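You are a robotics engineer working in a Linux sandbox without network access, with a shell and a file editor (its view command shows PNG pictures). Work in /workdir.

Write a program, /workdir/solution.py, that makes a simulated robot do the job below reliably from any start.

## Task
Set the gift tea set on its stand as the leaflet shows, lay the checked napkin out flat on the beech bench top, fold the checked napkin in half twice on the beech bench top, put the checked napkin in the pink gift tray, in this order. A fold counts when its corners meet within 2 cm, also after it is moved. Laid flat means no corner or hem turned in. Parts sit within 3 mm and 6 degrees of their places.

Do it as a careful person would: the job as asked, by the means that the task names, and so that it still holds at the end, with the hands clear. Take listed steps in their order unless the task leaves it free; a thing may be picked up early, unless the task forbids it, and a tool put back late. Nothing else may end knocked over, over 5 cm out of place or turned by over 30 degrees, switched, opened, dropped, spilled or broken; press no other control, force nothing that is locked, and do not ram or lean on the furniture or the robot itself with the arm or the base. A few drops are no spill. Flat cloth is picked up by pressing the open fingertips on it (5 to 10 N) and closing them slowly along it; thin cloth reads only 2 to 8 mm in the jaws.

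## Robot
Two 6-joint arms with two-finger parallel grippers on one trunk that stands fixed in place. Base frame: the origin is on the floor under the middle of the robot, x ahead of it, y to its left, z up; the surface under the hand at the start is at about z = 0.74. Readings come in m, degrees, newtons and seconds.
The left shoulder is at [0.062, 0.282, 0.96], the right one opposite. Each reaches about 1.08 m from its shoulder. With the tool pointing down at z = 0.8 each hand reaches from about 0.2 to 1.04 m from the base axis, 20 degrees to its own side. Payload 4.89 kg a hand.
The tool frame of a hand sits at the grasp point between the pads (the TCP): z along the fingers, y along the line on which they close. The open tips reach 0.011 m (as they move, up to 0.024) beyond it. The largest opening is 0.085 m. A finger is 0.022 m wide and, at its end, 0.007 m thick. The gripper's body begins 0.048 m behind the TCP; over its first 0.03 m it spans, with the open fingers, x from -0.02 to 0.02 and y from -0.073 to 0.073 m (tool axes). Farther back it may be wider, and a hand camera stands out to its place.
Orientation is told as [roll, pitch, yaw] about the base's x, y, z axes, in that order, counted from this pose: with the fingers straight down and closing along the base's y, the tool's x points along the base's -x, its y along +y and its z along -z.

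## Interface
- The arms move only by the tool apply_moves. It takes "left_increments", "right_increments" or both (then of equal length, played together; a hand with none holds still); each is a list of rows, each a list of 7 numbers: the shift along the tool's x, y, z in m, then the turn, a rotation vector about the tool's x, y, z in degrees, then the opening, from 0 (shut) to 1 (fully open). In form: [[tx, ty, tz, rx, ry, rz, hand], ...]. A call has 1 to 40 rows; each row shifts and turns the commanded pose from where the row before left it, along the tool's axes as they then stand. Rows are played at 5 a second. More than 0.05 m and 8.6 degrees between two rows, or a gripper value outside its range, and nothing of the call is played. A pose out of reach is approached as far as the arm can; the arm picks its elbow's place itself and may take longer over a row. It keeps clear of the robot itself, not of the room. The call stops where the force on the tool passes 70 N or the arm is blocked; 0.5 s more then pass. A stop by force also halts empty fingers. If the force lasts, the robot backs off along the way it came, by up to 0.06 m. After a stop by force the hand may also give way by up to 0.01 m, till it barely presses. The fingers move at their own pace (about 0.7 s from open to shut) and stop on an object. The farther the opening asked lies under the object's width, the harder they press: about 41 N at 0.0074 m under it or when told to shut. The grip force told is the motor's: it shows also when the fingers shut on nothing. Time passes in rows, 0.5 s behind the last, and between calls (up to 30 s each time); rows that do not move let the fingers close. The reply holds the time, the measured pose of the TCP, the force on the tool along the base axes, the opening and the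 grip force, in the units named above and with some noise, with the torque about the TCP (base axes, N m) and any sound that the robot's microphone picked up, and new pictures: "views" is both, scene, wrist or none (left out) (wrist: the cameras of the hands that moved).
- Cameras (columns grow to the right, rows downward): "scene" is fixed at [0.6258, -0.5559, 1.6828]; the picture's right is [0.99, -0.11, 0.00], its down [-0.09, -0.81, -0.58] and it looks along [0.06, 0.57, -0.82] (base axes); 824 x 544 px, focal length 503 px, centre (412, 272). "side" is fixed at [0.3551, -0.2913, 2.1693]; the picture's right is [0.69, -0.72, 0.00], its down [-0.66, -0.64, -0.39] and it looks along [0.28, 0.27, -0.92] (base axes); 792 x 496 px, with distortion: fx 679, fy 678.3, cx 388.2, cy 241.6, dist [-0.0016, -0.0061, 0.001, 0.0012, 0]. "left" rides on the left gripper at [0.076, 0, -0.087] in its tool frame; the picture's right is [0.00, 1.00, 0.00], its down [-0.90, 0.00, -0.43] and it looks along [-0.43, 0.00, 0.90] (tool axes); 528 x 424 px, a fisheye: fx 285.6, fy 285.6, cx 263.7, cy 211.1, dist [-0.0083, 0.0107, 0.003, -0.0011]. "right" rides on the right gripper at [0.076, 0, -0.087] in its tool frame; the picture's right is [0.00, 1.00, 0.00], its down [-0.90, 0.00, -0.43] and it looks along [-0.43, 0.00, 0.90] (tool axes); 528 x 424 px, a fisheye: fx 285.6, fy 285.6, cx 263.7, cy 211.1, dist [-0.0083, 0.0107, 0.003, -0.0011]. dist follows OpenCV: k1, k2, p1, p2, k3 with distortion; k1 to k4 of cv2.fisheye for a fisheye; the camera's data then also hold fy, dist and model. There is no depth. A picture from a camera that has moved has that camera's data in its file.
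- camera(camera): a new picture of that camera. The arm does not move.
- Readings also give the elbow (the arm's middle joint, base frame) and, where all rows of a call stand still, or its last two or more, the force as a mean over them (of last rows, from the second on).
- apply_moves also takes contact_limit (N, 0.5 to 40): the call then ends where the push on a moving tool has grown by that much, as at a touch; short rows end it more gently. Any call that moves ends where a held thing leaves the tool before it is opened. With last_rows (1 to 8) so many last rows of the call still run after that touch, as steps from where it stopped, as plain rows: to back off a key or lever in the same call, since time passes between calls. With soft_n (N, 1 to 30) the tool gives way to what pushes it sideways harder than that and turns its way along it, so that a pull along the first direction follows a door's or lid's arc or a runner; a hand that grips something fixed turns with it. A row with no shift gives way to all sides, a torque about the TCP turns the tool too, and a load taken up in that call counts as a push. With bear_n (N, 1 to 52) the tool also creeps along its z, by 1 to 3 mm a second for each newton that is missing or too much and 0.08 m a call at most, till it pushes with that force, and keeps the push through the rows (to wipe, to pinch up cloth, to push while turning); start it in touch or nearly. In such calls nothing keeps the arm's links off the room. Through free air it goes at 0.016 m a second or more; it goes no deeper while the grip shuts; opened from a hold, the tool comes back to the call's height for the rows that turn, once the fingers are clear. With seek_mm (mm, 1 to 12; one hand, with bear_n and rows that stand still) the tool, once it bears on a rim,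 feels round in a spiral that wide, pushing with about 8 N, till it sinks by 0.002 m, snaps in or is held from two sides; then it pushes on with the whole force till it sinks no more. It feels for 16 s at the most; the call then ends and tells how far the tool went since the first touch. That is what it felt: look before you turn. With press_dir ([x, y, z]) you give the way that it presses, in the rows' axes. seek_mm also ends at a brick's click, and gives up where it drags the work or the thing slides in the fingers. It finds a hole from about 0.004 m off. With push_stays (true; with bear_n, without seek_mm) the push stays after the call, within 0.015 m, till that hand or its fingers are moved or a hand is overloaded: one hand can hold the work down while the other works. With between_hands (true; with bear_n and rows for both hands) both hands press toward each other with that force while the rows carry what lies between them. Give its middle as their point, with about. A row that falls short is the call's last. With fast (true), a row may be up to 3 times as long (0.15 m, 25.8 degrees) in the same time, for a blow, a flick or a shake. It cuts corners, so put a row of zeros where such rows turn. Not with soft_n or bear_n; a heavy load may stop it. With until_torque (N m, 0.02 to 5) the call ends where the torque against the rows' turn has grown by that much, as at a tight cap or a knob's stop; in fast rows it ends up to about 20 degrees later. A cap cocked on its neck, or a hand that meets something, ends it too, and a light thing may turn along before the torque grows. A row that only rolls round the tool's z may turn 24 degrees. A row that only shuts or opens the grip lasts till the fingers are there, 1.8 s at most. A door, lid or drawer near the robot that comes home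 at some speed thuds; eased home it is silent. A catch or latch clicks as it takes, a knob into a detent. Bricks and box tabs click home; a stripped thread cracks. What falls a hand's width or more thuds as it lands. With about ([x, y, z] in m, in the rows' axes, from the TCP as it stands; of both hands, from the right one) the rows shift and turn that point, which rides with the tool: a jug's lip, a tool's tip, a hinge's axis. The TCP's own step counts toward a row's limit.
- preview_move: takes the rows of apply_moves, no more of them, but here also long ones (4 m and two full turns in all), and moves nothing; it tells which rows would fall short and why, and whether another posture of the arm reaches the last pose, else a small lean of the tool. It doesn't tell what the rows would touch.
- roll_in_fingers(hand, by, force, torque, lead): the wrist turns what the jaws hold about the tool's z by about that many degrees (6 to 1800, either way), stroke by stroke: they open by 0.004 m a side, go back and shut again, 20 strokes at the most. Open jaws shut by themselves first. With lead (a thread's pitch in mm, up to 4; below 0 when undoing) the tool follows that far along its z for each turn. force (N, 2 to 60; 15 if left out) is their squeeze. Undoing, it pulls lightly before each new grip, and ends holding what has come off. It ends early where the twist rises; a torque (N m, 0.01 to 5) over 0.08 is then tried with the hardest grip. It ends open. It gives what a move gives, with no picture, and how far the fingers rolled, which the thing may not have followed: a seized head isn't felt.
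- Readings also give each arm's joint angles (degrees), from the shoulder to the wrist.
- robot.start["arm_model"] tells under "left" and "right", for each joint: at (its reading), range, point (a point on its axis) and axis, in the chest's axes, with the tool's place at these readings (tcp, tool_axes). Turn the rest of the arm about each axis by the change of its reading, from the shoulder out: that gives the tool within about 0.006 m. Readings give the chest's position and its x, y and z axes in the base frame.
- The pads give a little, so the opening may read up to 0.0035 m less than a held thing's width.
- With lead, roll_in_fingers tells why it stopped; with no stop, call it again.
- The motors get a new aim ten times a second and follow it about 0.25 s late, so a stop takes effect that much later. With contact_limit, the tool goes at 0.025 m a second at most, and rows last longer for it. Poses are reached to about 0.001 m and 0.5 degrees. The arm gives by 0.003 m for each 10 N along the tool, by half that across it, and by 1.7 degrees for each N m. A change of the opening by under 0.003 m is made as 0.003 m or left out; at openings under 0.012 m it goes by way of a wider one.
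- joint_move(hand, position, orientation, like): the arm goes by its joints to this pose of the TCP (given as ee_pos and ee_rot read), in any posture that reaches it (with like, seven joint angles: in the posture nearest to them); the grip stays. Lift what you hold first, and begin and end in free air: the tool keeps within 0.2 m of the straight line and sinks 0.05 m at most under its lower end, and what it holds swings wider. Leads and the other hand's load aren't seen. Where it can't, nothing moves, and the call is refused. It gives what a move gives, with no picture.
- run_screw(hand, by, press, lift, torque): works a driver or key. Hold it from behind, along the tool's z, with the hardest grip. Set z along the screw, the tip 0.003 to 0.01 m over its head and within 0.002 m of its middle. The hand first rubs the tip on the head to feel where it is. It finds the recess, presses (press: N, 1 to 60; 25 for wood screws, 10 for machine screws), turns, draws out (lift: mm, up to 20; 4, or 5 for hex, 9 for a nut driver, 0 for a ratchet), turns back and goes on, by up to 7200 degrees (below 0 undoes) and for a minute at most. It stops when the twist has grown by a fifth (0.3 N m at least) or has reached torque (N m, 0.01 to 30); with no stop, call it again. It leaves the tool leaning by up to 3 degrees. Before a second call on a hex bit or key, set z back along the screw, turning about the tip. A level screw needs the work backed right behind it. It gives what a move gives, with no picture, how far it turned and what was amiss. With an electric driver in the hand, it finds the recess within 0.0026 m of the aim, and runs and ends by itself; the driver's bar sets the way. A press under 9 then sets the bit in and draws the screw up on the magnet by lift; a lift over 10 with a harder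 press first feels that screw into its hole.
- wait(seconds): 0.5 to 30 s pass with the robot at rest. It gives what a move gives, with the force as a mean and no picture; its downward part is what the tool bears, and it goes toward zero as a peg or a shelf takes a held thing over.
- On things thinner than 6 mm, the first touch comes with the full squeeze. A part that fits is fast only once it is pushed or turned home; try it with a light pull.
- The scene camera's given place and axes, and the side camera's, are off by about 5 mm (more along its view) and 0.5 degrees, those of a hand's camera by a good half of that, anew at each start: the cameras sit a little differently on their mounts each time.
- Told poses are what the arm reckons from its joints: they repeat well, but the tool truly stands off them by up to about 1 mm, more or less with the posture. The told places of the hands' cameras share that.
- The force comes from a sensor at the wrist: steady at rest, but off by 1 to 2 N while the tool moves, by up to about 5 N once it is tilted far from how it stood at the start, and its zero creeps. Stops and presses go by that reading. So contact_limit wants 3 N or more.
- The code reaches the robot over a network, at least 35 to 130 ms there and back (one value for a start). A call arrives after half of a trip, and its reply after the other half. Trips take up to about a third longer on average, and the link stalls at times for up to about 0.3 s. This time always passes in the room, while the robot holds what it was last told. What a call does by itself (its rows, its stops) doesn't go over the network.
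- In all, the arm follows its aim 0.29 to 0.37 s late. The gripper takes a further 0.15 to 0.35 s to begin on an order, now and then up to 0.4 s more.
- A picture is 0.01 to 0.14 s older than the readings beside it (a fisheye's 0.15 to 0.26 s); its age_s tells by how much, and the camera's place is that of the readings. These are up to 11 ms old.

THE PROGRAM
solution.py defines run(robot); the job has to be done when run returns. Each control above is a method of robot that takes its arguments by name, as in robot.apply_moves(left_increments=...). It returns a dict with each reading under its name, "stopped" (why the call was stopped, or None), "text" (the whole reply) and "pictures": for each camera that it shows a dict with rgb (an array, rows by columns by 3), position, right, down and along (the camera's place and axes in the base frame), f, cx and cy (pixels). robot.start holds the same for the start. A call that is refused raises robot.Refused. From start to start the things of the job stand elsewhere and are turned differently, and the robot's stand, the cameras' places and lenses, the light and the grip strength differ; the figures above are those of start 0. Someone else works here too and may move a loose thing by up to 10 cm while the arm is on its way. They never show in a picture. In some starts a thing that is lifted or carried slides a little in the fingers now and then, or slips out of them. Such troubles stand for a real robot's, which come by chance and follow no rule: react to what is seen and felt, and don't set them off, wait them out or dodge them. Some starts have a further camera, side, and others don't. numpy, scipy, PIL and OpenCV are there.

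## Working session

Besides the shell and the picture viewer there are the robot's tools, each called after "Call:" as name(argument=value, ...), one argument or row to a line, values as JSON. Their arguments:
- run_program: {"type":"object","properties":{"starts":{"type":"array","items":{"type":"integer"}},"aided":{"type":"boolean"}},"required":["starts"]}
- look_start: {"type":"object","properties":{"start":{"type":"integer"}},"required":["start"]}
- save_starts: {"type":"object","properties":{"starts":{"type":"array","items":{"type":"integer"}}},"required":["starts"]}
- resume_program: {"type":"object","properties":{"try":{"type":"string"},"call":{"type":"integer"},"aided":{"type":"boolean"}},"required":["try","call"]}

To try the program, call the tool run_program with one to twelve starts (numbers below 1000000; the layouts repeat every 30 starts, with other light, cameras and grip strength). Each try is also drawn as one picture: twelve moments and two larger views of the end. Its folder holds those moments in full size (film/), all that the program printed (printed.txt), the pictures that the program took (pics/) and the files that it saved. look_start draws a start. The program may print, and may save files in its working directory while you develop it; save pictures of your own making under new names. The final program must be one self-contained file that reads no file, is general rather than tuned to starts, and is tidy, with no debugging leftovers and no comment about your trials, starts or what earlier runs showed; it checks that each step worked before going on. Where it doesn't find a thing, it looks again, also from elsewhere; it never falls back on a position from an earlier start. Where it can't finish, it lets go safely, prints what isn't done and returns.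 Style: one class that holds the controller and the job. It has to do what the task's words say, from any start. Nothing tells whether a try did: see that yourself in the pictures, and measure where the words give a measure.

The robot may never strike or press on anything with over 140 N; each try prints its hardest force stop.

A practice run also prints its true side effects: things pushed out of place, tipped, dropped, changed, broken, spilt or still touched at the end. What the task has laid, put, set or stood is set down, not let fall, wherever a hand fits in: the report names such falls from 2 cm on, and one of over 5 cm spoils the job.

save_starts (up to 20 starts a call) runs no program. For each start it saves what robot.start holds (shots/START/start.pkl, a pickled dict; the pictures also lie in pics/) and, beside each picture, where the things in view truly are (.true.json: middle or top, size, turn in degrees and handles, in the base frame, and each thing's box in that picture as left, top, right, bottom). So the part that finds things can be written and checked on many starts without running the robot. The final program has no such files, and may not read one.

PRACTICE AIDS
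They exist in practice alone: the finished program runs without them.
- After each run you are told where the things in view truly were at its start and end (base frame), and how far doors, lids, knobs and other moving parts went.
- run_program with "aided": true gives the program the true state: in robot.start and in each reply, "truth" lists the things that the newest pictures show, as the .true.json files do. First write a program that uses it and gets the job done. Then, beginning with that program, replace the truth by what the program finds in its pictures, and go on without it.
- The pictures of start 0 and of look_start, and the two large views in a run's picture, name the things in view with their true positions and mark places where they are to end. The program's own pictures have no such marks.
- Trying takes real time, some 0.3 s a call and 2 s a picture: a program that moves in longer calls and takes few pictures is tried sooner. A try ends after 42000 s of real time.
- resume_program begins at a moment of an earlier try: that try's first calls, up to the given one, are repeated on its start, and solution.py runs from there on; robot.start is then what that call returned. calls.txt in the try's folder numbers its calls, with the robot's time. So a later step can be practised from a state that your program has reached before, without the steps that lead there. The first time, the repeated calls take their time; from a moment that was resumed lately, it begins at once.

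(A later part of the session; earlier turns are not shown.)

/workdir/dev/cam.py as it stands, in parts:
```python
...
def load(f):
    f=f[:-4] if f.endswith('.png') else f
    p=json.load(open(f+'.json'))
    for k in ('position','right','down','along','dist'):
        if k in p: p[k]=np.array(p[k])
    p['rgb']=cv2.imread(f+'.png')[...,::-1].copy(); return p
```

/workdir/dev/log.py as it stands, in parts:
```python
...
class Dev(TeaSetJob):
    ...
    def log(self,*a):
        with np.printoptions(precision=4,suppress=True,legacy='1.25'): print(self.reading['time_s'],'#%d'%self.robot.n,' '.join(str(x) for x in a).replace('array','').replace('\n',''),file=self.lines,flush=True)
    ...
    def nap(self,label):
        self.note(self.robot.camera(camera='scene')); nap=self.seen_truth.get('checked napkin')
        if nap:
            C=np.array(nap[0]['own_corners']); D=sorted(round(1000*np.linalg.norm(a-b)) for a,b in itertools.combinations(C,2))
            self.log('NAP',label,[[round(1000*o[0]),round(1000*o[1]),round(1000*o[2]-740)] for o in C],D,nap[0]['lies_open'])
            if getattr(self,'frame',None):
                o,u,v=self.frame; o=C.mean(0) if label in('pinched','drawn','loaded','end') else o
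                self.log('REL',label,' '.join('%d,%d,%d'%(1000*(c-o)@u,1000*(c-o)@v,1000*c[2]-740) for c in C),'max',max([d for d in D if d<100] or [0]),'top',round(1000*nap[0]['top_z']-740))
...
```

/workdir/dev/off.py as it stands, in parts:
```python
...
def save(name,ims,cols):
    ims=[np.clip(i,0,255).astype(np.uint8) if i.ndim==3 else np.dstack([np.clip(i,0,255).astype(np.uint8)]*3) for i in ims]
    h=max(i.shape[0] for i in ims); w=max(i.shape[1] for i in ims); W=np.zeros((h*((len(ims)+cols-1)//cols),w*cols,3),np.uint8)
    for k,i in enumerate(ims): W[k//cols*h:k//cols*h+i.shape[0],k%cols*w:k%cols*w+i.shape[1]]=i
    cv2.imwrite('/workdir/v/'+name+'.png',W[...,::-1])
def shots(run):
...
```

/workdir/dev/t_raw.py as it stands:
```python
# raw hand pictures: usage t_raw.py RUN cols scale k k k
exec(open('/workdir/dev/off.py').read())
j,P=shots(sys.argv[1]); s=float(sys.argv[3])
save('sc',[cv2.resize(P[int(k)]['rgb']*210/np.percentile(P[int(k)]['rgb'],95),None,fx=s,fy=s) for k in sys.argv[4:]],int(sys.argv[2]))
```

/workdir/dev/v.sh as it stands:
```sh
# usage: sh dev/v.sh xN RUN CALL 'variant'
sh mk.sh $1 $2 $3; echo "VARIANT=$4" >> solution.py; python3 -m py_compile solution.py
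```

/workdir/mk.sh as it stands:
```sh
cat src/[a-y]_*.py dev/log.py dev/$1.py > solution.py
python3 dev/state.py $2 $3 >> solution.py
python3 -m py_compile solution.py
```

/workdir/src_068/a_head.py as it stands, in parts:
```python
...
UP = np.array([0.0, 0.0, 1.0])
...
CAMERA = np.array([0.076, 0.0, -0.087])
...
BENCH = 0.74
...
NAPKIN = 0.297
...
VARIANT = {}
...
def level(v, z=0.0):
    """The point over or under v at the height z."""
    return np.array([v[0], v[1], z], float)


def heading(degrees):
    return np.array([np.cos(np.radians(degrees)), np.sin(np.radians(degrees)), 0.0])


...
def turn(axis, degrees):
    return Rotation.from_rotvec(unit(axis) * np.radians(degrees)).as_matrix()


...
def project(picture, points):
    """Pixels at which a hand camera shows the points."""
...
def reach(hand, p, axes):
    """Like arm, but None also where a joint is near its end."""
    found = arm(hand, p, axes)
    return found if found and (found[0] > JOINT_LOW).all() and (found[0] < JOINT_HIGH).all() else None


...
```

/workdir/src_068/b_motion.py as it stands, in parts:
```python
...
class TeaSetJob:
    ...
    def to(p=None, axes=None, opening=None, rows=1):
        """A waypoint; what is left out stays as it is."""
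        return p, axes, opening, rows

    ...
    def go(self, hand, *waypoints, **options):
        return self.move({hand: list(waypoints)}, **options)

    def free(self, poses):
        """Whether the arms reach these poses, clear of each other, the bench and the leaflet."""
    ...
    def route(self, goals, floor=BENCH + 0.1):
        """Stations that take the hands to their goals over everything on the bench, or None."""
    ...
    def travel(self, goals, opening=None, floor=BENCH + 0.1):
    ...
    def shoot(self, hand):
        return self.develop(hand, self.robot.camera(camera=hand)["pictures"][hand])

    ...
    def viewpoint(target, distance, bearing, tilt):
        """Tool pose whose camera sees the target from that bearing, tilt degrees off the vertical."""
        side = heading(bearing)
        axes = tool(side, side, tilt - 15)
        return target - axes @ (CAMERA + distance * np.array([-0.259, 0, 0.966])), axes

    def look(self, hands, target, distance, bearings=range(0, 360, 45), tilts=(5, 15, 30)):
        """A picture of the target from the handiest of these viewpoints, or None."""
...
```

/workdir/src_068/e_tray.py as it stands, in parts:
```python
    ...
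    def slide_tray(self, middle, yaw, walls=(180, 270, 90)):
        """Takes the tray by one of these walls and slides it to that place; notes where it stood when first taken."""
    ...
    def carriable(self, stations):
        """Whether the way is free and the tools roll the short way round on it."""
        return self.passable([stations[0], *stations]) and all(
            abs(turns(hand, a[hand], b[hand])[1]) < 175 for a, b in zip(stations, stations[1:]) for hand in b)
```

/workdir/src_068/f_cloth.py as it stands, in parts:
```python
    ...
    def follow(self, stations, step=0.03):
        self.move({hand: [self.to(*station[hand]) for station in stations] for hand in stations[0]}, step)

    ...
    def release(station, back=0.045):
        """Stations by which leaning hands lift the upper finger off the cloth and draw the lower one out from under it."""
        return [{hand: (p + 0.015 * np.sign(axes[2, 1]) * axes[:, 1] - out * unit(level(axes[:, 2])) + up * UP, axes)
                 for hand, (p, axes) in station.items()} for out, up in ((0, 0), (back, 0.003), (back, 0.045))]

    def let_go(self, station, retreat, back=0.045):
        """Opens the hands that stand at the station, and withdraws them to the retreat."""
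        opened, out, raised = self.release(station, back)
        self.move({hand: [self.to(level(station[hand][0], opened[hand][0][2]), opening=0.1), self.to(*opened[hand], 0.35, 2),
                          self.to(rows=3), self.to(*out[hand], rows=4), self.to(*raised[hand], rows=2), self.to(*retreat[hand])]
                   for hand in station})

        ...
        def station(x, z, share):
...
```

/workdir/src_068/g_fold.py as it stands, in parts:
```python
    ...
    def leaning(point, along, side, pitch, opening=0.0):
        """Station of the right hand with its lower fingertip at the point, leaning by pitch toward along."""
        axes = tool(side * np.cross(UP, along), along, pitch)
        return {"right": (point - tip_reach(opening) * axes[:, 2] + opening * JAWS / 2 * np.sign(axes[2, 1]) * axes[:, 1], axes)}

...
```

```bash
cd /workdir; grep -E "NAP|tips|plan|pinched" runs/069_start9/log.txt | cut -c1-200; grep shot runs/069_start9/log.txt | cut -c1-50; OMP_NUM_THREADS=1 python3 dev/t_raw.py 069_start9 4 0.72 2 3 8 9 10 11 12 13
```

```text
221.5 #109 plan 45 [('right', 0, 52), ('left', 0, 47)]
236.8 #115 pinched {'right': 0.002, 'left': 0.002}
236.8 #116 NAP pinched [[418, -26, 1], [427, -316, 2], [695, -297, 12], [688, -42, 11]] [255, 269, 271, 290, 379, 388] 0.96
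236.8 #116 tips [('left', ([688., -41.,  12.]), 0.002), ('right', ([ 694., -299.,   12.]), 0.002)]
236.8 #117 shot 2 left tips/main/run ([[418, -26, 1], [427, -316, 2], [695, -297, 12], [688, -42, 11]], 0.96)
236.8 #118 shot 3 right tips/main/run ([[418, -26, 1], [427, -316, 2], [696, -297, 12], [688, -42, 11]], 0.96)
239.9 #120 NAP mid [[413, -26, 1], [428, -316, 2], [570, -291, 92], [560, -53, 91]] [170, 174, 238, 290, 307, 321] 0.58
239.9 #120 tips [('left', ([562., -50.,  91.]), 0.002), ('right', ([ 570., -294.,   92.]), 0.0016)]
239.9 #121 shot 4 left tips/main/run ([[413, -26, 1], [428, -316, 2], [571, -291, 92], [560, -53, 91]], 0.58)
239.9 #122 shot 5 right tips/main/run ([[413, -26, 1], [428, -316, 2], [571, -291, 92], [560, -53, 91]], 0.58)
241.9 #124 NAP late [[413, -26, 1], [428, -316, 3], [486, -290, 72], [474, -54, 69]] [94, 96, 236, 274, 283, 290] 0.48
241.9 #124 tips [('left', ([476., -51.,  70.]), 0.002), ('right', ([ 487., -294.,   71.]), 0.0016)]
241.9 #125 shot 6 left tips/main/run ([[413, -26, 1], [428, -316, 3], [486, -290, 72], [474, -54, 69]], 0.47)
241.9 #126 shot 7 right tips/main/run ([[413, -26, 1], [428, -316, 3], [486, -291, 72], [474, -54, 69]], 0.48)
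243.6 #128 NAP landed [[413, -26, 1], [428, -316, 2], [450, -292, 20], [437, -55, 15]] [37, 40, 237, 261, 269, 290] 0.47
243.6 #128 tips [('left', ([440., -52.,  16.]), 0.002), ('right', ([ 451., -295.,   18.]), 0.0016)]
243.6 #129 shot 8 left tips/main/run ([[413, -26, 1], [428, -316, 2], [450, -292, 20], [437, -55, 14]], 0.47)
243.6 #130 shot 9 right tips/main/run ([[413, -26, 1], [428, -316, 2], [450, -292, 20], [437, -55, 14]], 0.47)
245.7 #132 NAP opened [[413, -26, 1], [428, -316, 2], [448, -275, 32], [439, -60, 9]] [44, 55, 216, 253, 256, 290] 0.48
245.7 #132 tips [('left', ([446., -61.,  26.]), 0.0296), ('right', ([ 462., -290.,   28.]), 0.0292)]
245.7 #133 shot 10 left tips/main/run ([[413, -26, 1], [428, -316, 2], [448, -275, 32], [439, -60, 9]], 0.48)
245.7 #134 shot 11 right tips/main/run ([[413, -26, 1], [428, -316, 2], [448, -275, 32], [439, -60, 9]], 0.48)
247.4 #136 NAP out [[413, -26, 1], [428, -316, 1], [425, -311, 11], [431, -52, 8]] [12, 32, 259, 264, 285, 290] 0.49
247.4 #136 tips [('left', ([407., -40.,  30.]), 0.0296), ('right', ([ 449., -333.,   31.]), 0.0292)]
247.4 #137 shot 12 left tips/main/run ([[413, -26, 1], [428, -316, 1], [425, -311, 11], [431, -52, 8]], 0.49)
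247.4 #138 shot 13 right tips/main/run ([[413, -26, 1], [428, -316, 1], [425, -311, 11], [431, -52, 8]], 0.49)
249.9 #140 NAP released [[413, -26, 1], [428, -316, 1], [425, -311, 11], [431, -52, 8]] [12, 32, 259, 264, 285, 290] 0.49
249.9 #140 tips [('left', ([562., -49.,  90.]), 0.0296), ('right', ([ 572., -294.,   90.]), 0.0292)]
249.9 #141 shot 14 left tips/main/run ([[413, -26, 1], [428, -316, 1], [425, -311, 11], [431, -52, 8]], 0.49)
249.9 #142 shot 15 right tips/main/run ([[413, -26, 1], [428, -316, 1], [425, -311, 11], [431, -52, 8]], 0.49)
226.3 #111 shot 0 right pinch/main/run ([[412, -27
226.3 #112 shot 1 left pinch/main/run ([[412, -27,
236.8 #117 shot 2 left tips/main/run ([[418, -26, 
236.8 #118 shot 3 right tips/main/run ([[418, -26,
239.9 #121 shot 4 left tips/main/run ([[413, -26, 
239.9 #122 shot 5 right tips/main/run ([[413, -26,
241.9 #125 shot 6 left tips/main/run ([[413, -26, 
241.9 #126 shot 7 right tips/main/run ([[413, -26,
243.6 #129 shot 8 left tips/main/run ([[413, -26, 
243.6 #130 shot 9 right tips/main/run ([[413, -26,
245.7 #133 shot 10 left tips/main/run ([[413, -26,
245.7 #134 shot 11 right tips/main/run ([[413, -26
247.4 #137 shot 12 left tips/main/run ([[413, -26,
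247.4 #138 shot 13 right tips/main/run ([[413, -26
249.9 #141 shot 14 left tips/main/run ([[413, -26,
249.9 #142 shot 15 right tips/main/run ([[413, -26
```

View /workdir/v/sc.png

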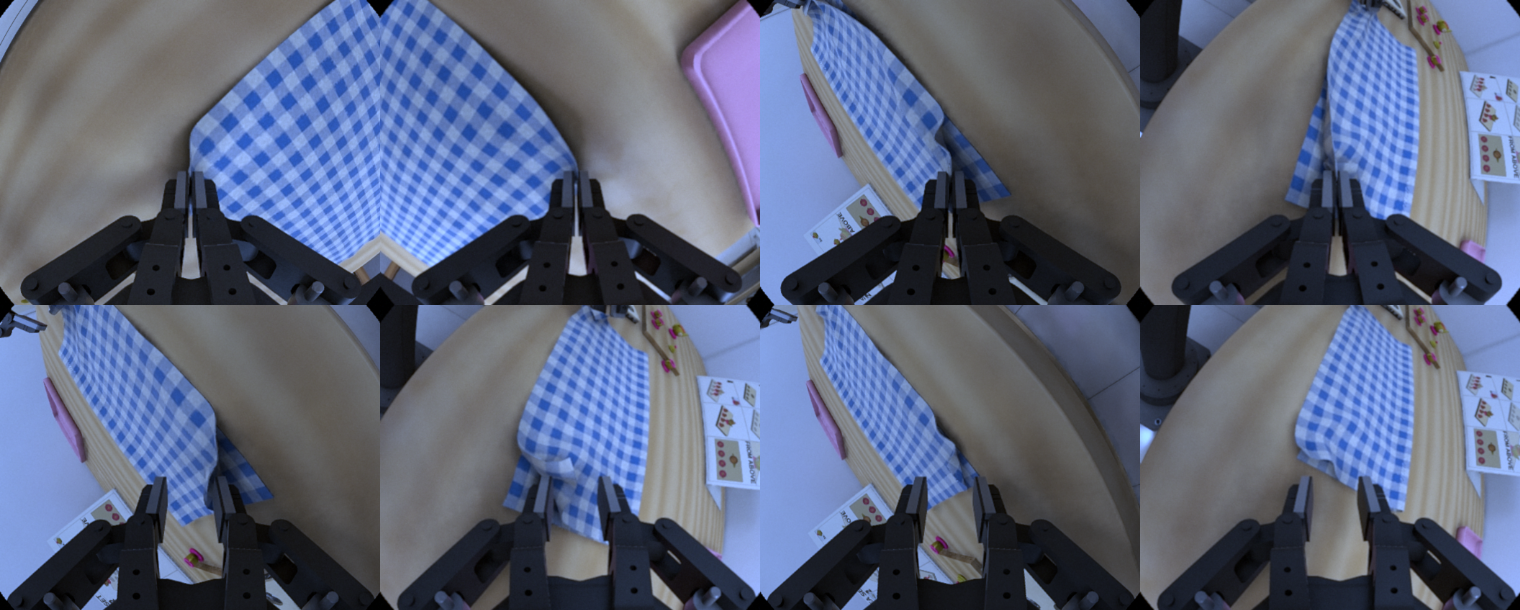

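```bash
cd /workdir && awk '$1>372 && $1<446' runs/068_start4/log.txt | cut -c1-170; sed -n 179,197p runs/068_start4/calls.txt | tr '\n' ';'; python3 - <<'EOF'
import pickle
S=pickle.load(open('/workdir/runs/068_start4/states.pkl','rb'))
for n in (188,189,190): s=pickle.loads(S[n]); print(n,s['frame'],s['tray'],s['right_edge'],s['front'])
EOF
```

```text
372.9 #168 NAP smoothed [[469, -120, 3], [468, -116, 5], [469, -119, 5], [471, -122, 1]] [2, 3, 3, 5, 5, 8] 0.27
372.9 #168 REL smoothed -5,5,3 -1,4,5 -4,5,5 -7,7,1 max 8 top 20
377.1 #170 shot 34 right look/fold_second/pack_napkin ([[469, -120, 3], [468, -116, 5], [469, -119, 5], [471, -122, 1]], 0.27)
380.1 #172 shot 35 right look/see_napkin/see_folded ([[469, -120, 3], [468, -116, 5], [469, -119, 5], [471, -122, 1]], 0.27)
380.1 #172 folded (([0.1505, 0.1468, 0.1464, 0.1494]), ([0.0025, 0.0034, 0.0075, 0.0017]), ([0.001, 0.001, 0.001, 0.001]))
395.4 #178 shot 36 right look/see_napkin/see_folded ([[432, -276, 4], [431, -272, 5], [433, -275, 6], [434, -278, 1]], 0.24)
395.4 #178 folded (([0.11  , 0.1486, 0.11  , 0.1471]), ([0.0001, 0.0051, 0.0075, 0.0014]), ([0.0008, 0.0008, 0.0008, 0.0008]))
395.4 #178 depth 0.022205852510571694 0.14845584284106011 [0.0186 0.9998 0.    ]
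395.4 #179 NAP slid [[432, -276, 4], [431, -272, 5], [433, -275, 6], [434, -278, 1]] [2, 4, 4, 4, 6, 8] 0.24
395.4 #179 REL slid -8,4,4 -4,3,5 -7,5,6 -10,6,1 max 8 top 11
399.1 #181 shot 37 right look/see_tray/slide_tray ([[432, -276, 4], [431, -272, 5], [433, -275, 6], [434, -278, 1]], 0.24)
410.3 #184 tray grip 0.0041 26.1
420.5 #189 shot 38 right look/see_tray/slide_tray ([[432, -276, 4], [431, -272, 5], [433, -275, 6], [434, -278, 1]], 0.24)
420.5 #189 turning -72 -45 1
432.1 #192 edge grip 0.0032 [1.1 0.3 7. ]
442.1 #195 NAP arc [[665, -164, 6], [663, -166, 10], [660, -173, 9], [675, -162, 5]] [5, 8, 10, 11, 14, 19] 0.24
442.1 #195 REL arc 106,237,6 104,235,10 97,232,9 108,247,5 max 19 top 31
445.4 #197 NAP loaded [[665, -165, 6], [663, -167, 10], [660, -174, 9], [675, -163, 5]] [5, 8, 10, 11, 14, 19] 0.25
445.4 #197 REL loaded 2,0,6 0,-2,10 -6,-5,9 4,9,5 max 19 top 28
179 395.6 s camera;180 399.1 s apply_moves;181 399.1 s camera;182 403.3 s apply_moves;183 405.6 s apply_moves;184 410.3 s apply_moves;185 414.2 s apply_moves;186 416.5 s apply_moves;187 417.8 s apply_moves;188 420.5 s apply_moves;189 420.5 s camera;190 424.9 s apply_moves;191 428.4 s apply_moves;192 432.1 s apply_moves;193 440.8 s apply_moves;194 442.1 s apply_moves;195 442.1 s camera;196 445.4 s apply_moves;197 445.5 s camera;188 (array([ 0.42728386, -0.26777477,  0.742     ]), array([ 1.18977455e-02,  9.99929219e-01, -5.04623461e-15]), array([9.99999999e-01, 4.42957173e-05, 3.73598479e-15])) (array([ 0.729, -0.229,  0.74 ]), 0.0) -0.37899999999999967 0.3890000000000002
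189 (array([ 0.42728386, -0.26777477,  0.742     ]), array([ 1.18977455e-02,  9.99929219e-01, -5.04623461e-15]), array([9.99999999e-01, 4.42957173e-05, 3.73598479e-15])) (array([ 0.728     , -0.22941627,  0.74      ]), 0.0) -0.37899999999999967 0.3890000000000002
190 (array([ 0.42728386, -0.26777477,  0.742     ]), array([ 1.18977455e-02,  9.99929219e-01, -5.04623461e-15]), array([9.99999999e-01, 4.42957173e-05, 3.73598479e-15])) (array([ 0.728     , -0.22941627,  0.74      ]), 0.0) -0.37899999999999967 0.3890000000000002
```

```bash
cd /workdir && cat > dev/m10.py <<'EOF'
def main(j):
    V=VARIANT; j.tag='cloth'
    along=np.array([0.0186,0.9998,0]); depth=0.0222; o,u,v=j.frame
    grip=level(o+0.45*0.147*v-(0.14846-depth)*along,BENCH+0.002)
    across=heading(90+j.tray[1]); first,final,side=-72,V.get('final',-45),1
    path=[(grip+way*along+z*UP,along,share) for way,z,share in V.get('up',((0.01,0.05,0.3),(0.05,0.12,0.7),(0.1,0.165,1)))]
    path+=[(j.tray[0]+way*across+z*UP,across,share) for way,z,share in V['path']]
    st=[j.leaning(p,w,side,first+s*(final-first)) for p,w,s in path]
    for b,t in ((135,55),(150,50),(120,45),(160,40)):
        pose=j.viewpoint(j.tray[0]+0.05*UP,0.33,b,t)
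        if reach('left',*pose) and j.route({'left':pose}) and all(j.free({**s,'left':pose}) for s in st): j.travel({'left':pose},1.0); j.log('view',b,t); break
    k=0
    for n in V['stops']+[len(st)]:
        j.follow(st[k:n],V.get('step',0.02)); k=n; j.nap('arc'); j.shoot('left')
    j.let_go(st[-1],j.release(st[-1],0.03)[-1],0.03); j.nap('loaded'); j.shoot('left')
EOF
sh dev/v.sh m10 068_start4 192 "dict(path=[(0.15,0.165,1),(0.15,0.135,1),(0.1,0.115,1),(0.03,0.06,1),(-0.02,0.028,1),(-0.052,0.016,1)],stops=[3,5,6,7,8])"
```

```text
(no output)
```

Call:
resume_program(
  try="068_start4",
  call=192,
  aided=true,
)

```text
start 4: the program ran to its end; ended at 449 s after 21 calls; force stops 0; side effects: ts tray was pushed out of place; picture: runs/070_start4/film.png
truly, at the start (base frame, m): tea set stand middle [0.485, 0.252, 0.747], turned 118.0 degrees; gift teapot middle [0.679, 0.384, 0.777], turned 57.0 degrees; coiled teapot lid middle [0.776, 0.316, 0.748], turned 115.0 degrees; gift teacup middle [0.593, 0.487, 0.752], turned -177.0 degrees; gift teacup middle [0.706, 0.474, 0.756], turned 44.0 degrees; gift teacup middle [0.62, 0.27, 0.764], turned -12.0 degrees; gift teacup middle [0.766, 0.24, 0.752], turned 98.0 degrees; checked napkin middle [0.71, 0.069, 0.756], its own corners [[0.611, 0.043, 0.744], [0.758, 0.027, 0.744], [0.8, 0.046, 0.741], [0.634, 0.165, 0.741]], 32% lying open; beech bench top top [0.78, 0.245, 0.74], turned -90.0 degrees; tray top [0.562, -0.121, 0.744], turned -101.0 degrees; pink gift tray middle [0.562, -0.121, 0.751], turned -101.0 degrees; board of tea things middle [0.67, 0.345, 0.746], turned -90.0 degrees; tea set leaflet middle [0.989, 0.289, 0.873], turned -100.0 degrees
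truly, at the end (base frame, m): tea set stand middle [0.485, 0.252, 0.747], turned 118.0 degrees; gift teapot middle [0.679, 0.384, 0.777], turned 57.0 degrees; coiled teapot lid middle [0.776, 0.316, 0.748], turned 115.0 degrees; gift teacup middle [0.593, 0.487, 0.752], turned -177.0 degrees; gift teacup middle [0.706, 0.474, 0.756], turned 44.0 degrees; gift teacup middle [0.62, 0.27, 0.764], turned -12.0 degrees; gift teacup middle [0.766, 0.24, 0.752], turned 98.0 degrees; checked napkin middle [0.731, -0.232, 0.75], its own corners [[0.664, -0.168, 0.746], [0.662, -0.168, 0.747], [0.661, -0.174, 0.749], [0.679, -0.164, 0.745]], 25% lying open; beech bench top top [0.78, 0.245, 0.74], turned -90.0 degrees; tray top [0.729, -0.23, 0.744], turned -90.0 degrees; pink gift tray middle [0.729, -0.23, 0.751], turned -90.0 degrees; board of tea things middle [0.67, 0.345, 0.746], turned -90.0 degrees
```

```bash
cd /workdir; grep -E "NAP|view" runs/070_start4/log.txt | cut -c1-200; cat > dev/t_c.py <<'EOF'
# crops round the napkin of all shots of runs: t_c.py SIZE RUN...
exec(open('/workdir/dev/off.py').read())
ims=[]; N=int(sys.argv[1])
for r in sys.argv[2:]:
    j,P=shots(r)
    for p in P:
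        n=p['truth'].get('checked napkin')
        if not n: continue
        c=np.array(n[0]['centre']); u,v=project(p,c); R=int(0.125/np.linalg.norm(c-p['position'])*285)
        im=cv2.getRectSubPix(p['rgb'].astype(np.float32),(2*R,2*R),(float(u),float(v))); ims.append(cv2.resize(im*210/np.percentile(im,95),(N,N),interpolation=cv2.INTER_CUBIC))
save('sc',ims,max(1,1520//N))
EOF
OMP_NUM_THREADS=1 python3 dev/t_c.py 370 070_start4
```

```text
435.2 #194 NAP arc [[466, -296, 41], [456, -290, 41], [446, -284, 50], [470, -292, 38]] [6, 12, 14, 15, 25, 28] 0.1
439.7 #197 NAP arc [[700, -81, 10], [688, -74, 10], [679, -69, 20], [704, -77, 7]] [6, 14, 14, 17, 26, 29] 0.1
441.2 #200 NAP arc [[694, -103, 3], [691, -101, 1], [677, -96, 3], [702, -98, 0]] [4, 10, 11, 15, 18, 25] 0.14
443.0 #203 NAP arc [[670, -99, 2], [668, -98, 1], [665, -101, 10], [692, -96, 3]] [2, 10, 10, 22, 24, 28] 0.22
444.4 #206 NAP arc [[664, -138, 6], [662, -138, 7], [662, -145, 9], [679, -134, 5]] [2, 7, 8, 16, 18, 21] 0.24
445.6 #209 NAP arc [[664, -167, 6], [662, -167, 7], [661, -173, 9], [679, -163, 5]] [2, 6, 7, 16, 18, 21] 0.24
449.1 #212 NAP loaded [[664, -168, 6], [662, -168, 7], [661, -174, 9], [679, -164, 5]] [2, 6, 7, 16, 18, 21] 0.25
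```

View /workdir/v/sc.png

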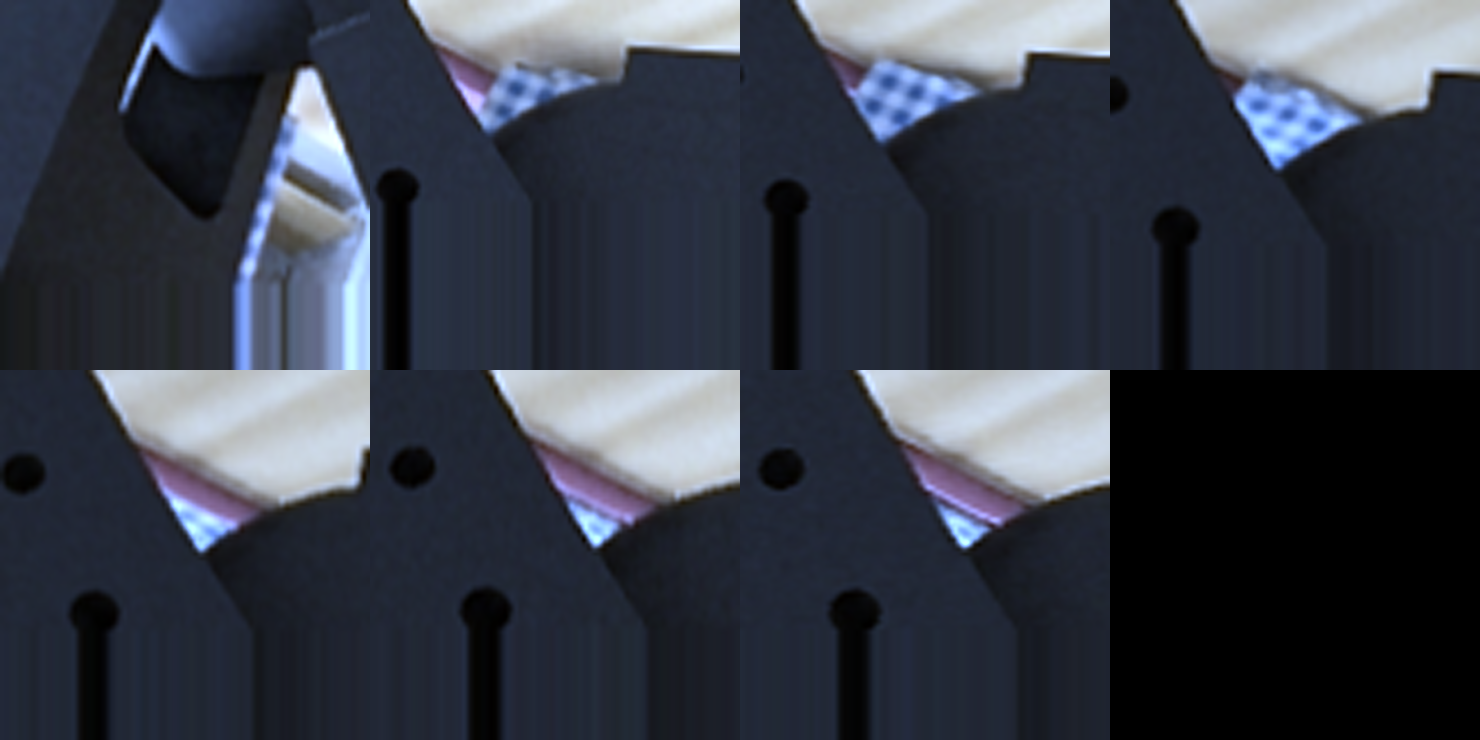

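```bash
cd /workdir && ls runs/070_start4/pics | head -20; cat > dev/t_s.py <<'EOF'
# scene-camera crops round the napkin: t_s.py SIZE RUN...
import sys,glob,json,cv2,numpy as np,re,ast
N=int(sys.argv[1]); ims=[]
for r in sys.argv[2:]:
    for f in sorted(glob.glob(f'/workdir/runs/{r}/pics/*scene.png')):
        im=cv2.imread(f); b=im.astype(float); m=((b[...,0]-b[...,2])>70)&(b[...,0]>90)&(b[...,1]-b[...,2]>15)
        m=cv2.GaussianBlur(m.astype(np.float32),(0,0),15); v,u=np.unravel_index(m.argmax(),m.shape)
        ims.append(cv2.resize(cv2.getRectSubPix(im,(150,150),(float(u),float(v))),(N,N),interpolation=cv2.INTER_CUBIC))
c=1520//N; W=np.zeros((N*((len(ims)+c-1)//c),N*c,3),np.uint8)
for k,i in enumerate(ims): W[k//c*N:k//c*N+N,k%c*N:k%c*N+N]=i
cv2.imwrite('/workdir/v/sc.png',W)
EOF
python3 dev/t_s.py 370 070_start4
```

```text
233_scene.json
233_scene.png
234_left.json
234_left.png
236_scene.json
236_scene.png
237_left.json
237_left.png
239_scene.json
239_scene.png
240_left.json
240_left.png
242_scene.json
242_scene.png
243_left.json
243_left.png
245_scene.json
245_scene.png
246_left.json
246_left.png
```

View /workdir/v/sc.png

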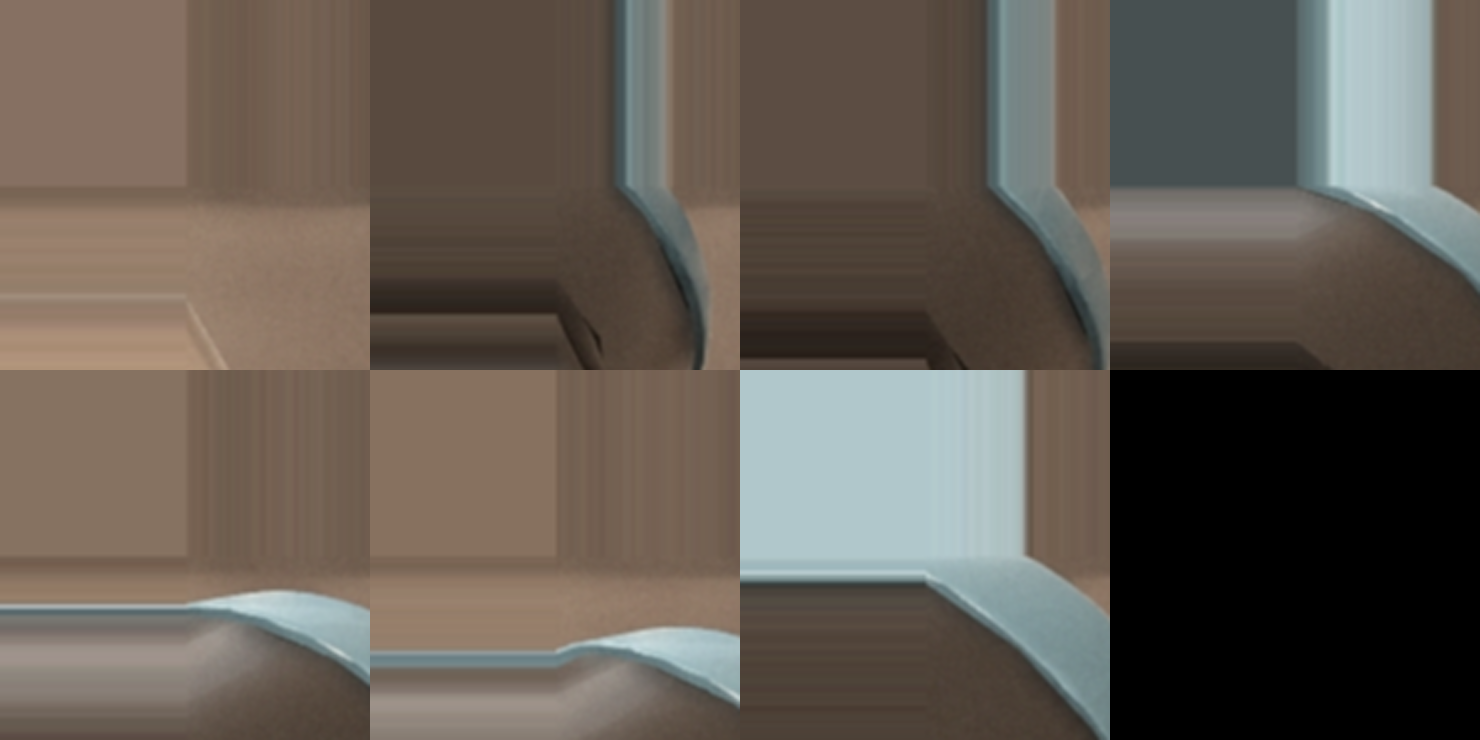

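```bash
cd /workdir && python3 - <<'EOF'
s=open('dev/m10.py').read()
s=s.replace("for b,t in ((135,55),(150,50),(120,45),(160,40)):\n        pose=j.viewpoint(j.tray[0]+0.05*UP,0.33,b,t)\n","for t,b,d,flip in itertools.product((55,45,35),(135,150,120,165,100),(0.33,0.4),(0,1)):\n        pose=j.viewpoint(j.tray[0]+0.05*UP,d,b,t)\n        if flip:\n            cam=pose[0]+pose[1]@CAMERA; R=turn(j.tray[0]+0.05*UP-cam,180); pose=(cam+R@(pose[0]-cam),R@pose[1])\n")
s=s.replace("j.log('view',b,t)","j.log('view',b,t,d,flip)")
open('dev/m10.py','w').write(s)
EOF
sh dev/v.sh m10 068_start4 192 "dict(path=[(0.15,0.165,1),(0.15,0.135,1),(0.1,0.115,1),(0.03,0.06,1),(-0.02,0.028,1),(-0.052,0.016,1)],stops=[1,3,5,6,7,8])"
```

```text
(no output)
```

Call:
resume_program(
  try="068_start4",
  call=192,
  aided=true,
)

```text
start 4: the program ran to its end; ended at 455 s after 25 calls; force stops 0; side effects: ts tray was pushed out of place; picture: runs/071_start4/film.png
truly, at the start (base frame, m): tea set stand middle [0.485, 0.252, 0.747], turned 118.0 degrees; gift teapot middle [0.679, 0.384, 0.777], turned 57.0 degrees; coiled teapot lid middle [0.776, 0.316, 0.748], turned 115.0 degrees; gift teacup middle [0.593, 0.487, 0.752], turned -177.0 degrees; gift teacup middle [0.706, 0.474, 0.756], turned 44.0 degrees; gift teacup middle [0.62, 0.27, 0.764], turned -12.0 degrees; gift teacup middle [0.766, 0.24, 0.752], turned 98.0 degrees; checked napkin middle [0.71, 0.069, 0.756], its own corners [[0.611, 0.043, 0.744], [0.758, 0.027, 0.744], [0.8, 0.046, 0.741], [0.634, 0.165, 0.741]], 32% lying open; beech bench top top [0.78, 0.245, 0.74], turned -90.0 degrees; tray top [0.562, -0.121, 0.744], turned -101.0 degrees; pink gift tray middle [0.562, -0.121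, 0.751], turned -101.0 degrees; board of tea things middle [0.67, 0.345, 0.746], turned -90.0 degrees; tea set leaflet middle [0.989, 0.289, 0.873], turned -100.0 degrees
truly, at the end (base frame, m): tea set stand middle [0.485, 0.252, 0.747], turned 118.0 degrees; gift teapot middle [0.679, 0.384, 0.777], turned 57.0 degrees; coiled teapot lid middle [0.776, 0.316, 0.748], turned 115.0 degrees; gift teacup middle [0.593, 0.487, 0.752], turned -177.0 degrees; gift teacup middle [0.706, 0.474, 0.756], turned 44.0 degrees; gift teacup middle [0.62, 0.27, 0.764], turned -12.0 degrees; gift teacup middle [0.766, 0.24, 0.752], turned 98.0 degrees; checked napkin middle [0.731, -0.232, 0.75], its own corners [[0.663, -0.167, 0.746], [0.661, -0.169, 0.75], [0.661, -0.173, 0.75], [0.679, -0.164, 0.745]], 25% lying open; beech bench top top [0.78, 0.245, 0.74], turned -90.0 degrees; tray top [0.729, -0.23, 0.744], turned -90.0 degrees; pink gift tray middle [0.729, -0.23, 0.751], turned -90.0 degrees
```

```bash
cd /workdir; grep -E "NAP|view" runs/071_start4/log.txt | cut -c1-200; OMP_NUM_THREADS=1 python3 dev/t_c.py 370 071_start4
```

```text
436.6 #193 view 135 55 0.4 0
437.9 #195 NAP arc [[431, -282, 3], [431, -278, 5], [432, -284, 5], [433, -284, 1]] [3, 3, 4, 4, 6, 7] 0.22
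440.5 #198 NAP arc [[467, -297, 43], [457, -291, 43], [446, -286, 52], [470, -292, 40]] [7, 12, 13, 15, 25, 27] 0.09
445.1 #201 NAP arc [[700, -84, 8], [689, -77, 9], [680, -73, 18], [704, -79, 5]] [7, 13, 13, 16, 25, 28] 0.09
446.5 #204 NAP arc [[694, -103, 1], [691, -99, 1], [679, -99, 2], [701, -98, 0]] [5, 9, 10, 12, 16, 22] 0.13
448.4 #207 NAP arc [[665, -104, 3], [663, -103, 5], [661, -104, 12], [687, -100, 3]] [3, 7, 10, 22, 24, 28] 0.22
450.0 #210 NAP arc [[663, -138, 6], [662, -140, 10], [661, -145, 10], [679, -135, 5]] [5, 5, 8, 16, 18, 21] 0.24
451.3 #213 NAP arc [[663, -166, 6], [661, -169, 10], [661, -173, 10], [679, -163, 5]] [4, 5, 8, 16, 20, 21] 0.24
454.7 #216 NAP loaded [[663, -167, 6], [661, -169, 10], [661, -173, 10], [679, -164, 5]] [4, 5, 7, 16, 19, 21] 0.25
```

View /workdir/v/sc.png

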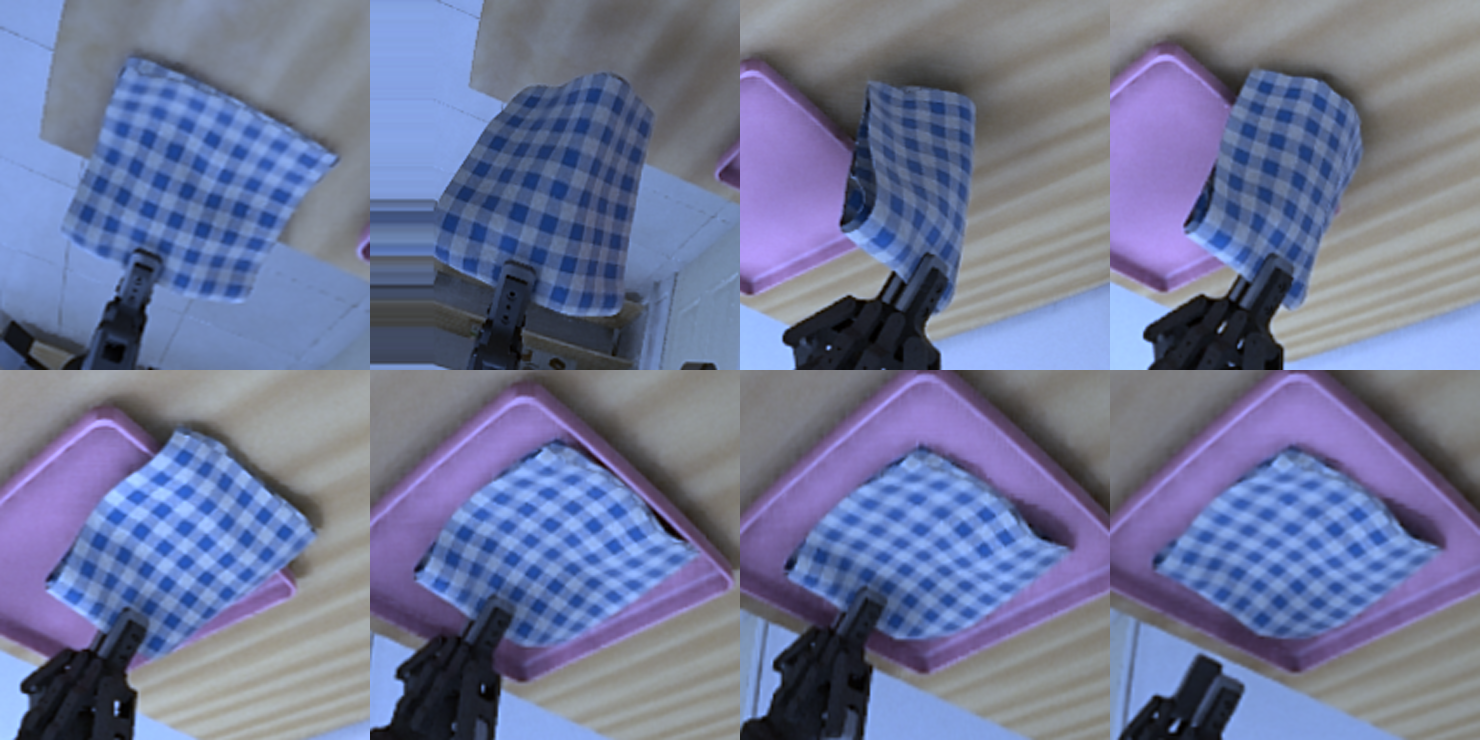

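```bash
cd /workdir && cat > dev/m11.py <<'EOF'
def main(j):
    V=VARIANT; j.tag='cloth'
    along=np.array([0.0186,0.9998,0]); depth=0.0222; o,u,v=j.frame
    grip=level(o+0.45*0.147*v-(0.14846-depth)*along,BENCH+0.002)
    first,final,side=-72,V.get('final',50),1
    scoop=[j.leaning(grip-out*along+z*UP,along,side,first,op) for out,z,op in ((0.06,0.1,0.8),(0.06,-0.042,0.8),(0,-0.042,0.8),(0,-0.012,0.8),(0,-0.002,0.4),(0,0,0))]
    if V.get('prepare'):
        j.go('right',j.to(*scoop[4]['right'],0.4,3),j.to(*scoop[3]['right'],0.8,3)); j.follow(scoop[2::-1],0.02)
        j.slide_tray(np.array([0.72,-0.118,BENCH]),0.0); j.slide_tray(np.array([0.5,-0.122,BENCH]),0.0)
        j.travel(scoop[0],0.8); j.follow(scoop[1:3],0.015)
        j.go("right", *(j.to(*station["right"], opening, 4) for station, opening in zip(scoop[3:], (0.8, 0.4, 0))), j.to(rows=3))
        j.nap('gripped')
    end=(j.tray[0]-grip)@along+NAPKIN/4-depth; j.log('end',end)
    path=[(grip+(way if way>0 else end+way)*along+z*UP,along,share) for way,z,share in V['path']]
    st=[j.leaning(p,w,side,first+s*(final-first)) for p,w,s in path]
    j.log('ok',j.carriable(st))
    for t,b,d in itertools.product((55,45,35),(90,60,120,30,150),(0.35,0.42)):
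        pose=j.viewpoint(j.tray[0]+[0,-0.07,0.04],d,b,t)
        if reach('left',*pose) and j.route({'left':pose}) and all(j.free({**s,'left':pose}) for s in st): j.travel({'left':pose},1.0); j.log('view',b,t,d); break
    k=0
    for n in V['stops']+[len(st)]:
        j.follow(st[k:n],V.get('step',0.02)); k=n; j.nap('arc'); j.shoot('left')
    j.let_go(st[-1],j.release(st[-1],0.03)[-1],0.03); j.nap('loaded'); j.shoot('left')
    j.look(['right'],j.tray[0],0.25,tilts=(5,15))
EOF
sh dev/v.sh m11 068_start4 192 "dict(prepare=1,path=[(0.01,0.04,0.1),(0.05,0.08,0.3),(0.12,0.1,0.55),(0.19,0.095,0.8),(0.25,0.07,1),(-0.015,0.055,1),(-0.0,0.016,1)],stops=[2,3,4,5,6])"
```

```text
(no output)
```

Call:
resume_program(
  try="068_start4",
  call=192,
  aided=true,
)

```text
start 4: the program ran to its end; ended at 505 s after 43 calls; force stops 0; side effects: ts tray was pushed out of place; ts napkin is still touched; picture: runs/072_start4/film.png
truly, at the start (base frame, m): tea set stand middle [0.485, 0.252, 0.747], turned 118.0 degrees; gift teapot middle [0.679, 0.384, 0.777], turned 57.0 degrees; coiled teapot lid middle [0.776, 0.316, 0.748], turned 115.0 degrees; gift teacup middle [0.593, 0.487, 0.752], turned -177.0 degrees; gift teacup middle [0.706, 0.474, 0.756], turned 44.0 degrees; gift teacup middle [0.62, 0.27, 0.764], turned -12.0 degrees; gift teacup middle [0.766, 0.24, 0.752], turned 98.0 degrees; checked napkin middle [0.71, 0.069, 0.756], its own corners [[0.611, 0.043, 0.744], [0.758, 0.027, 0.744], [0.8, 0.046, 0.741], [0.634, 0.165, 0.741]], 32% lying open; beech bench top top [0.78, 0.245, 0.74], turned -90.0 degrees; tray top [0.562, -0.121, 0.744], turned -101.0 degrees; pink gift tray middle [0.562, -0.121, 0.751], turned -101.0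 degrees; board of tea things middle [0.67, 0.345, 0.746], turned -90.0 degrees; tea set leaflet middle [0.989, 0.289, 0.873], turned -100.0 degrees
truly, at the end (base frame, m): tea set stand middle [0.485, 0.252, 0.747], turned 118.0 degrees; gift teapot middle [0.679, 0.384, 0.777], turned 57.0 degrees; coiled teapot lid middle [0.776, 0.316, 0.748], turned 115.0 degrees; gift teacup middle [0.593, 0.487, 0.752], turned -177.0 degrees; gift teacup middle [0.706, 0.474, 0.756], turned 44.0 degrees; gift teacup middle [0.62, 0.27, 0.764], turned -12.0 degrees; gift teacup middle [0.766, 0.24, 0.752], turned 98.0 degrees; checked napkin middle [0.501, -0.125, 0.766], its own corners [[0.432, -0.181, 0.748], [0.431, -0.183, 0.745], [0.432, -0.177, 0.746], [0.435, -0.18, 0.749]], 21% lying open; beech bench top top [0.78, 0.245, 0.74], turned -90.0 degrees; tray top [0.501, -0.122, 0.744], turned -90.0 degrees; pink gift tray middle [0.501, -0.122, 0.751], turned -90.0 degrees; board of tea things middle [0.67, 0.345, 0.746], turned -90.0 degrees
Trouble('the right hand fell short of its place')
```

```bash
cd /workdir; grep -E "NAP|view|end|ok|Error|Trouble" runs/072_start4/log.txt | cut -c1-200; OMP_NUM_THREADS=1 python3 dev/t_c.py 300 072_start4
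```

```text
441.1 #196 shot 0 right look/see_tray/slide_tray ([[432, -276, 4], [431, -273, 6], [433, -278, 6], [434, -278, 1]], 0.25)
459.5 #204 shot 1 right look/see_tray/slide_tray ([[432, -276, 4], [431, -273, 6], [433, -278, 6], [434, -278, 1]], 0.25)
461.3 #206 shot 2 right look/see_tray/slide_tray ([[432, -276, 4], [431, -273, 6], [433, -278, 6], [434, -278, 1]], 0.25)
479.4 #214 shot 3 right look/see_tray/slide_tray ([[432, -276, 4], [431, -273, 6], [433, -278, 6], [434, -278, 1]], 0.25)
491.0 #218 NAP gripped [[432, -277, 5], [432, -274, 6], [433, -280, 7], [434, -280, 1]] [3, 4, 5, 6, 6, 8] 0.26
491.0 #218 end 0.3241679893664484
491.0 #218 ok True
495.2 #219 view 60 55 0.42
497.3 #221 NAP arc [[432, -278, 1], [431, -275, 2], [432, -280, 3], [434, -281, 1]] [3, 3, 3, 4, 5, 7] 0.17
499.1 #224 NAP arc [[432, -277, 1], [431, -271, 1], [432, -272, 3], [434, -280, 1]] [2, 4, 5, 6, 8, 9] 0.07
500.9 #227 NAP arc [[433, -263, 1], [434, -262, 1], [433, -254, 1], [436, -264, 2]] [1, 3, 3, 8, 9, 10] 0.14
502.5 #230 NAP arc [[430, -230, 25], [428, -229, 23], [430, -224, 21], [433, -228, 26]] [3, 4, 6, 6, 7, 7] 0.2
504.1 #233 NAP arc [[432, -181, 8], [431, -183, 5], [432, -177, 6], [435, -180, 9]] [3, 4, 4, 5, 6, 6] 0.21
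505.1 #235 Traceback (most recent call last):  File "solution.py", line 1869, in run    try: main(j)         ~~~~^^^  File "solution.py", line 1893, in main    j.follow(st[k:n],V.get('step',0.02)); k=
```

View /workdir/v/sc.png

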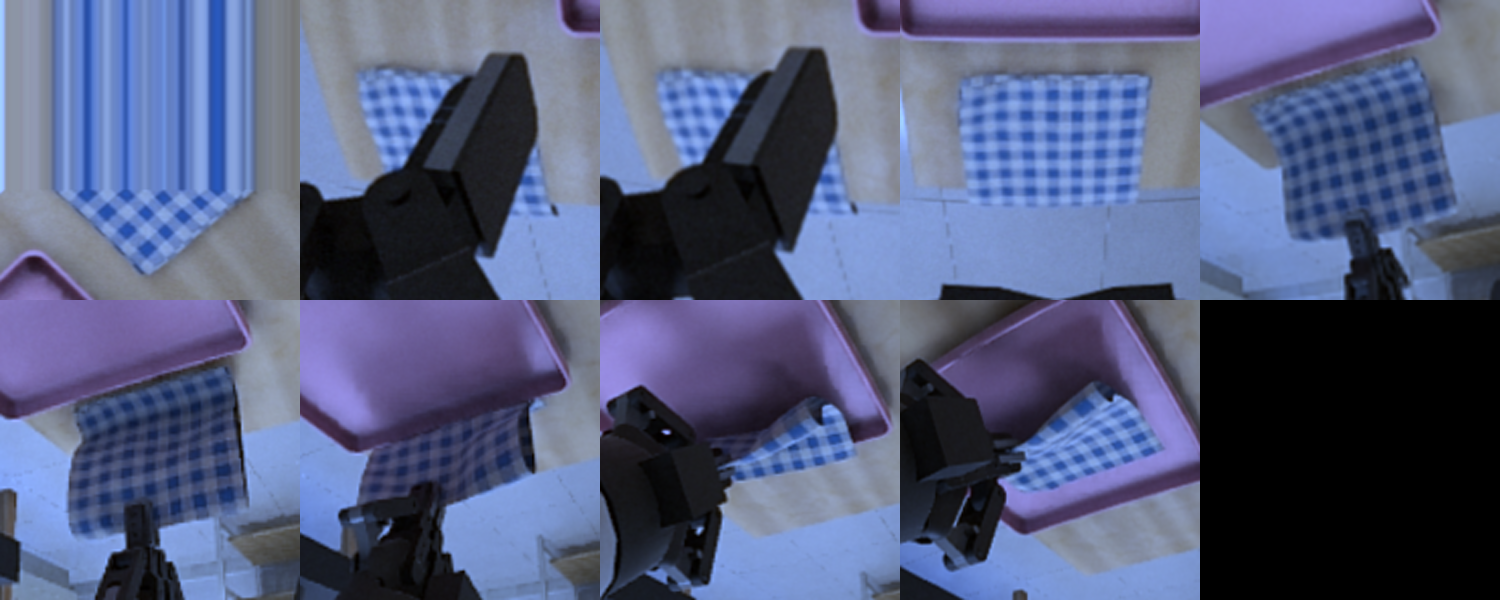

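```bash
cd /workdir; OMP_NUM_THREADS=1 python3 dev/t_raw.py 072_start4 3 0.95 5 6 7 8; tail -3 runs/072_start4/log.txt | cut -c1-900
```

```text
504.1 #233 REL arc 86,4,8 84,3,5 90,4,6 87,7,9 max 6 top 75
504.1 #234 shot 8 left main/run/<module> ([[432, -181, 8], [431, -183, 5], [432, -177, 6], [435, -180, 9]], 0.21)
505.1 #235 Traceback (most recent call last):  File "solution.py", line 1869, in run    try: main(j)         ~~~~^^^  File "solution.py", line 1893, in main    j.follow(st[k:n],V.get('step',0.02)); k=n; j.nap('arc'); j.shoot('left')    ~~~~~~~~^^^^^^^^^^^^^^^^^^^^^^^^^^^^  File "solution.py", line 1387, in follow    self.move({hand: [self.to(*station[hand]) for station in stations] for hand in stations[0]}, step)    ~~~~~~~~~^^^^^^^^^^^^^^^^^^^^^^^^^^^^^^^^^^^^^^^^^^^^^^^^^^^^^^^^^^^^^^^^^^^^^^^^^^^^^^^^^^^^^^^^^  File "solution.py", line 472, in move    raise Trouble(f"the {hand} hand fell short of its place")<run_path>.Trouble: the right hand fell short of its place
```

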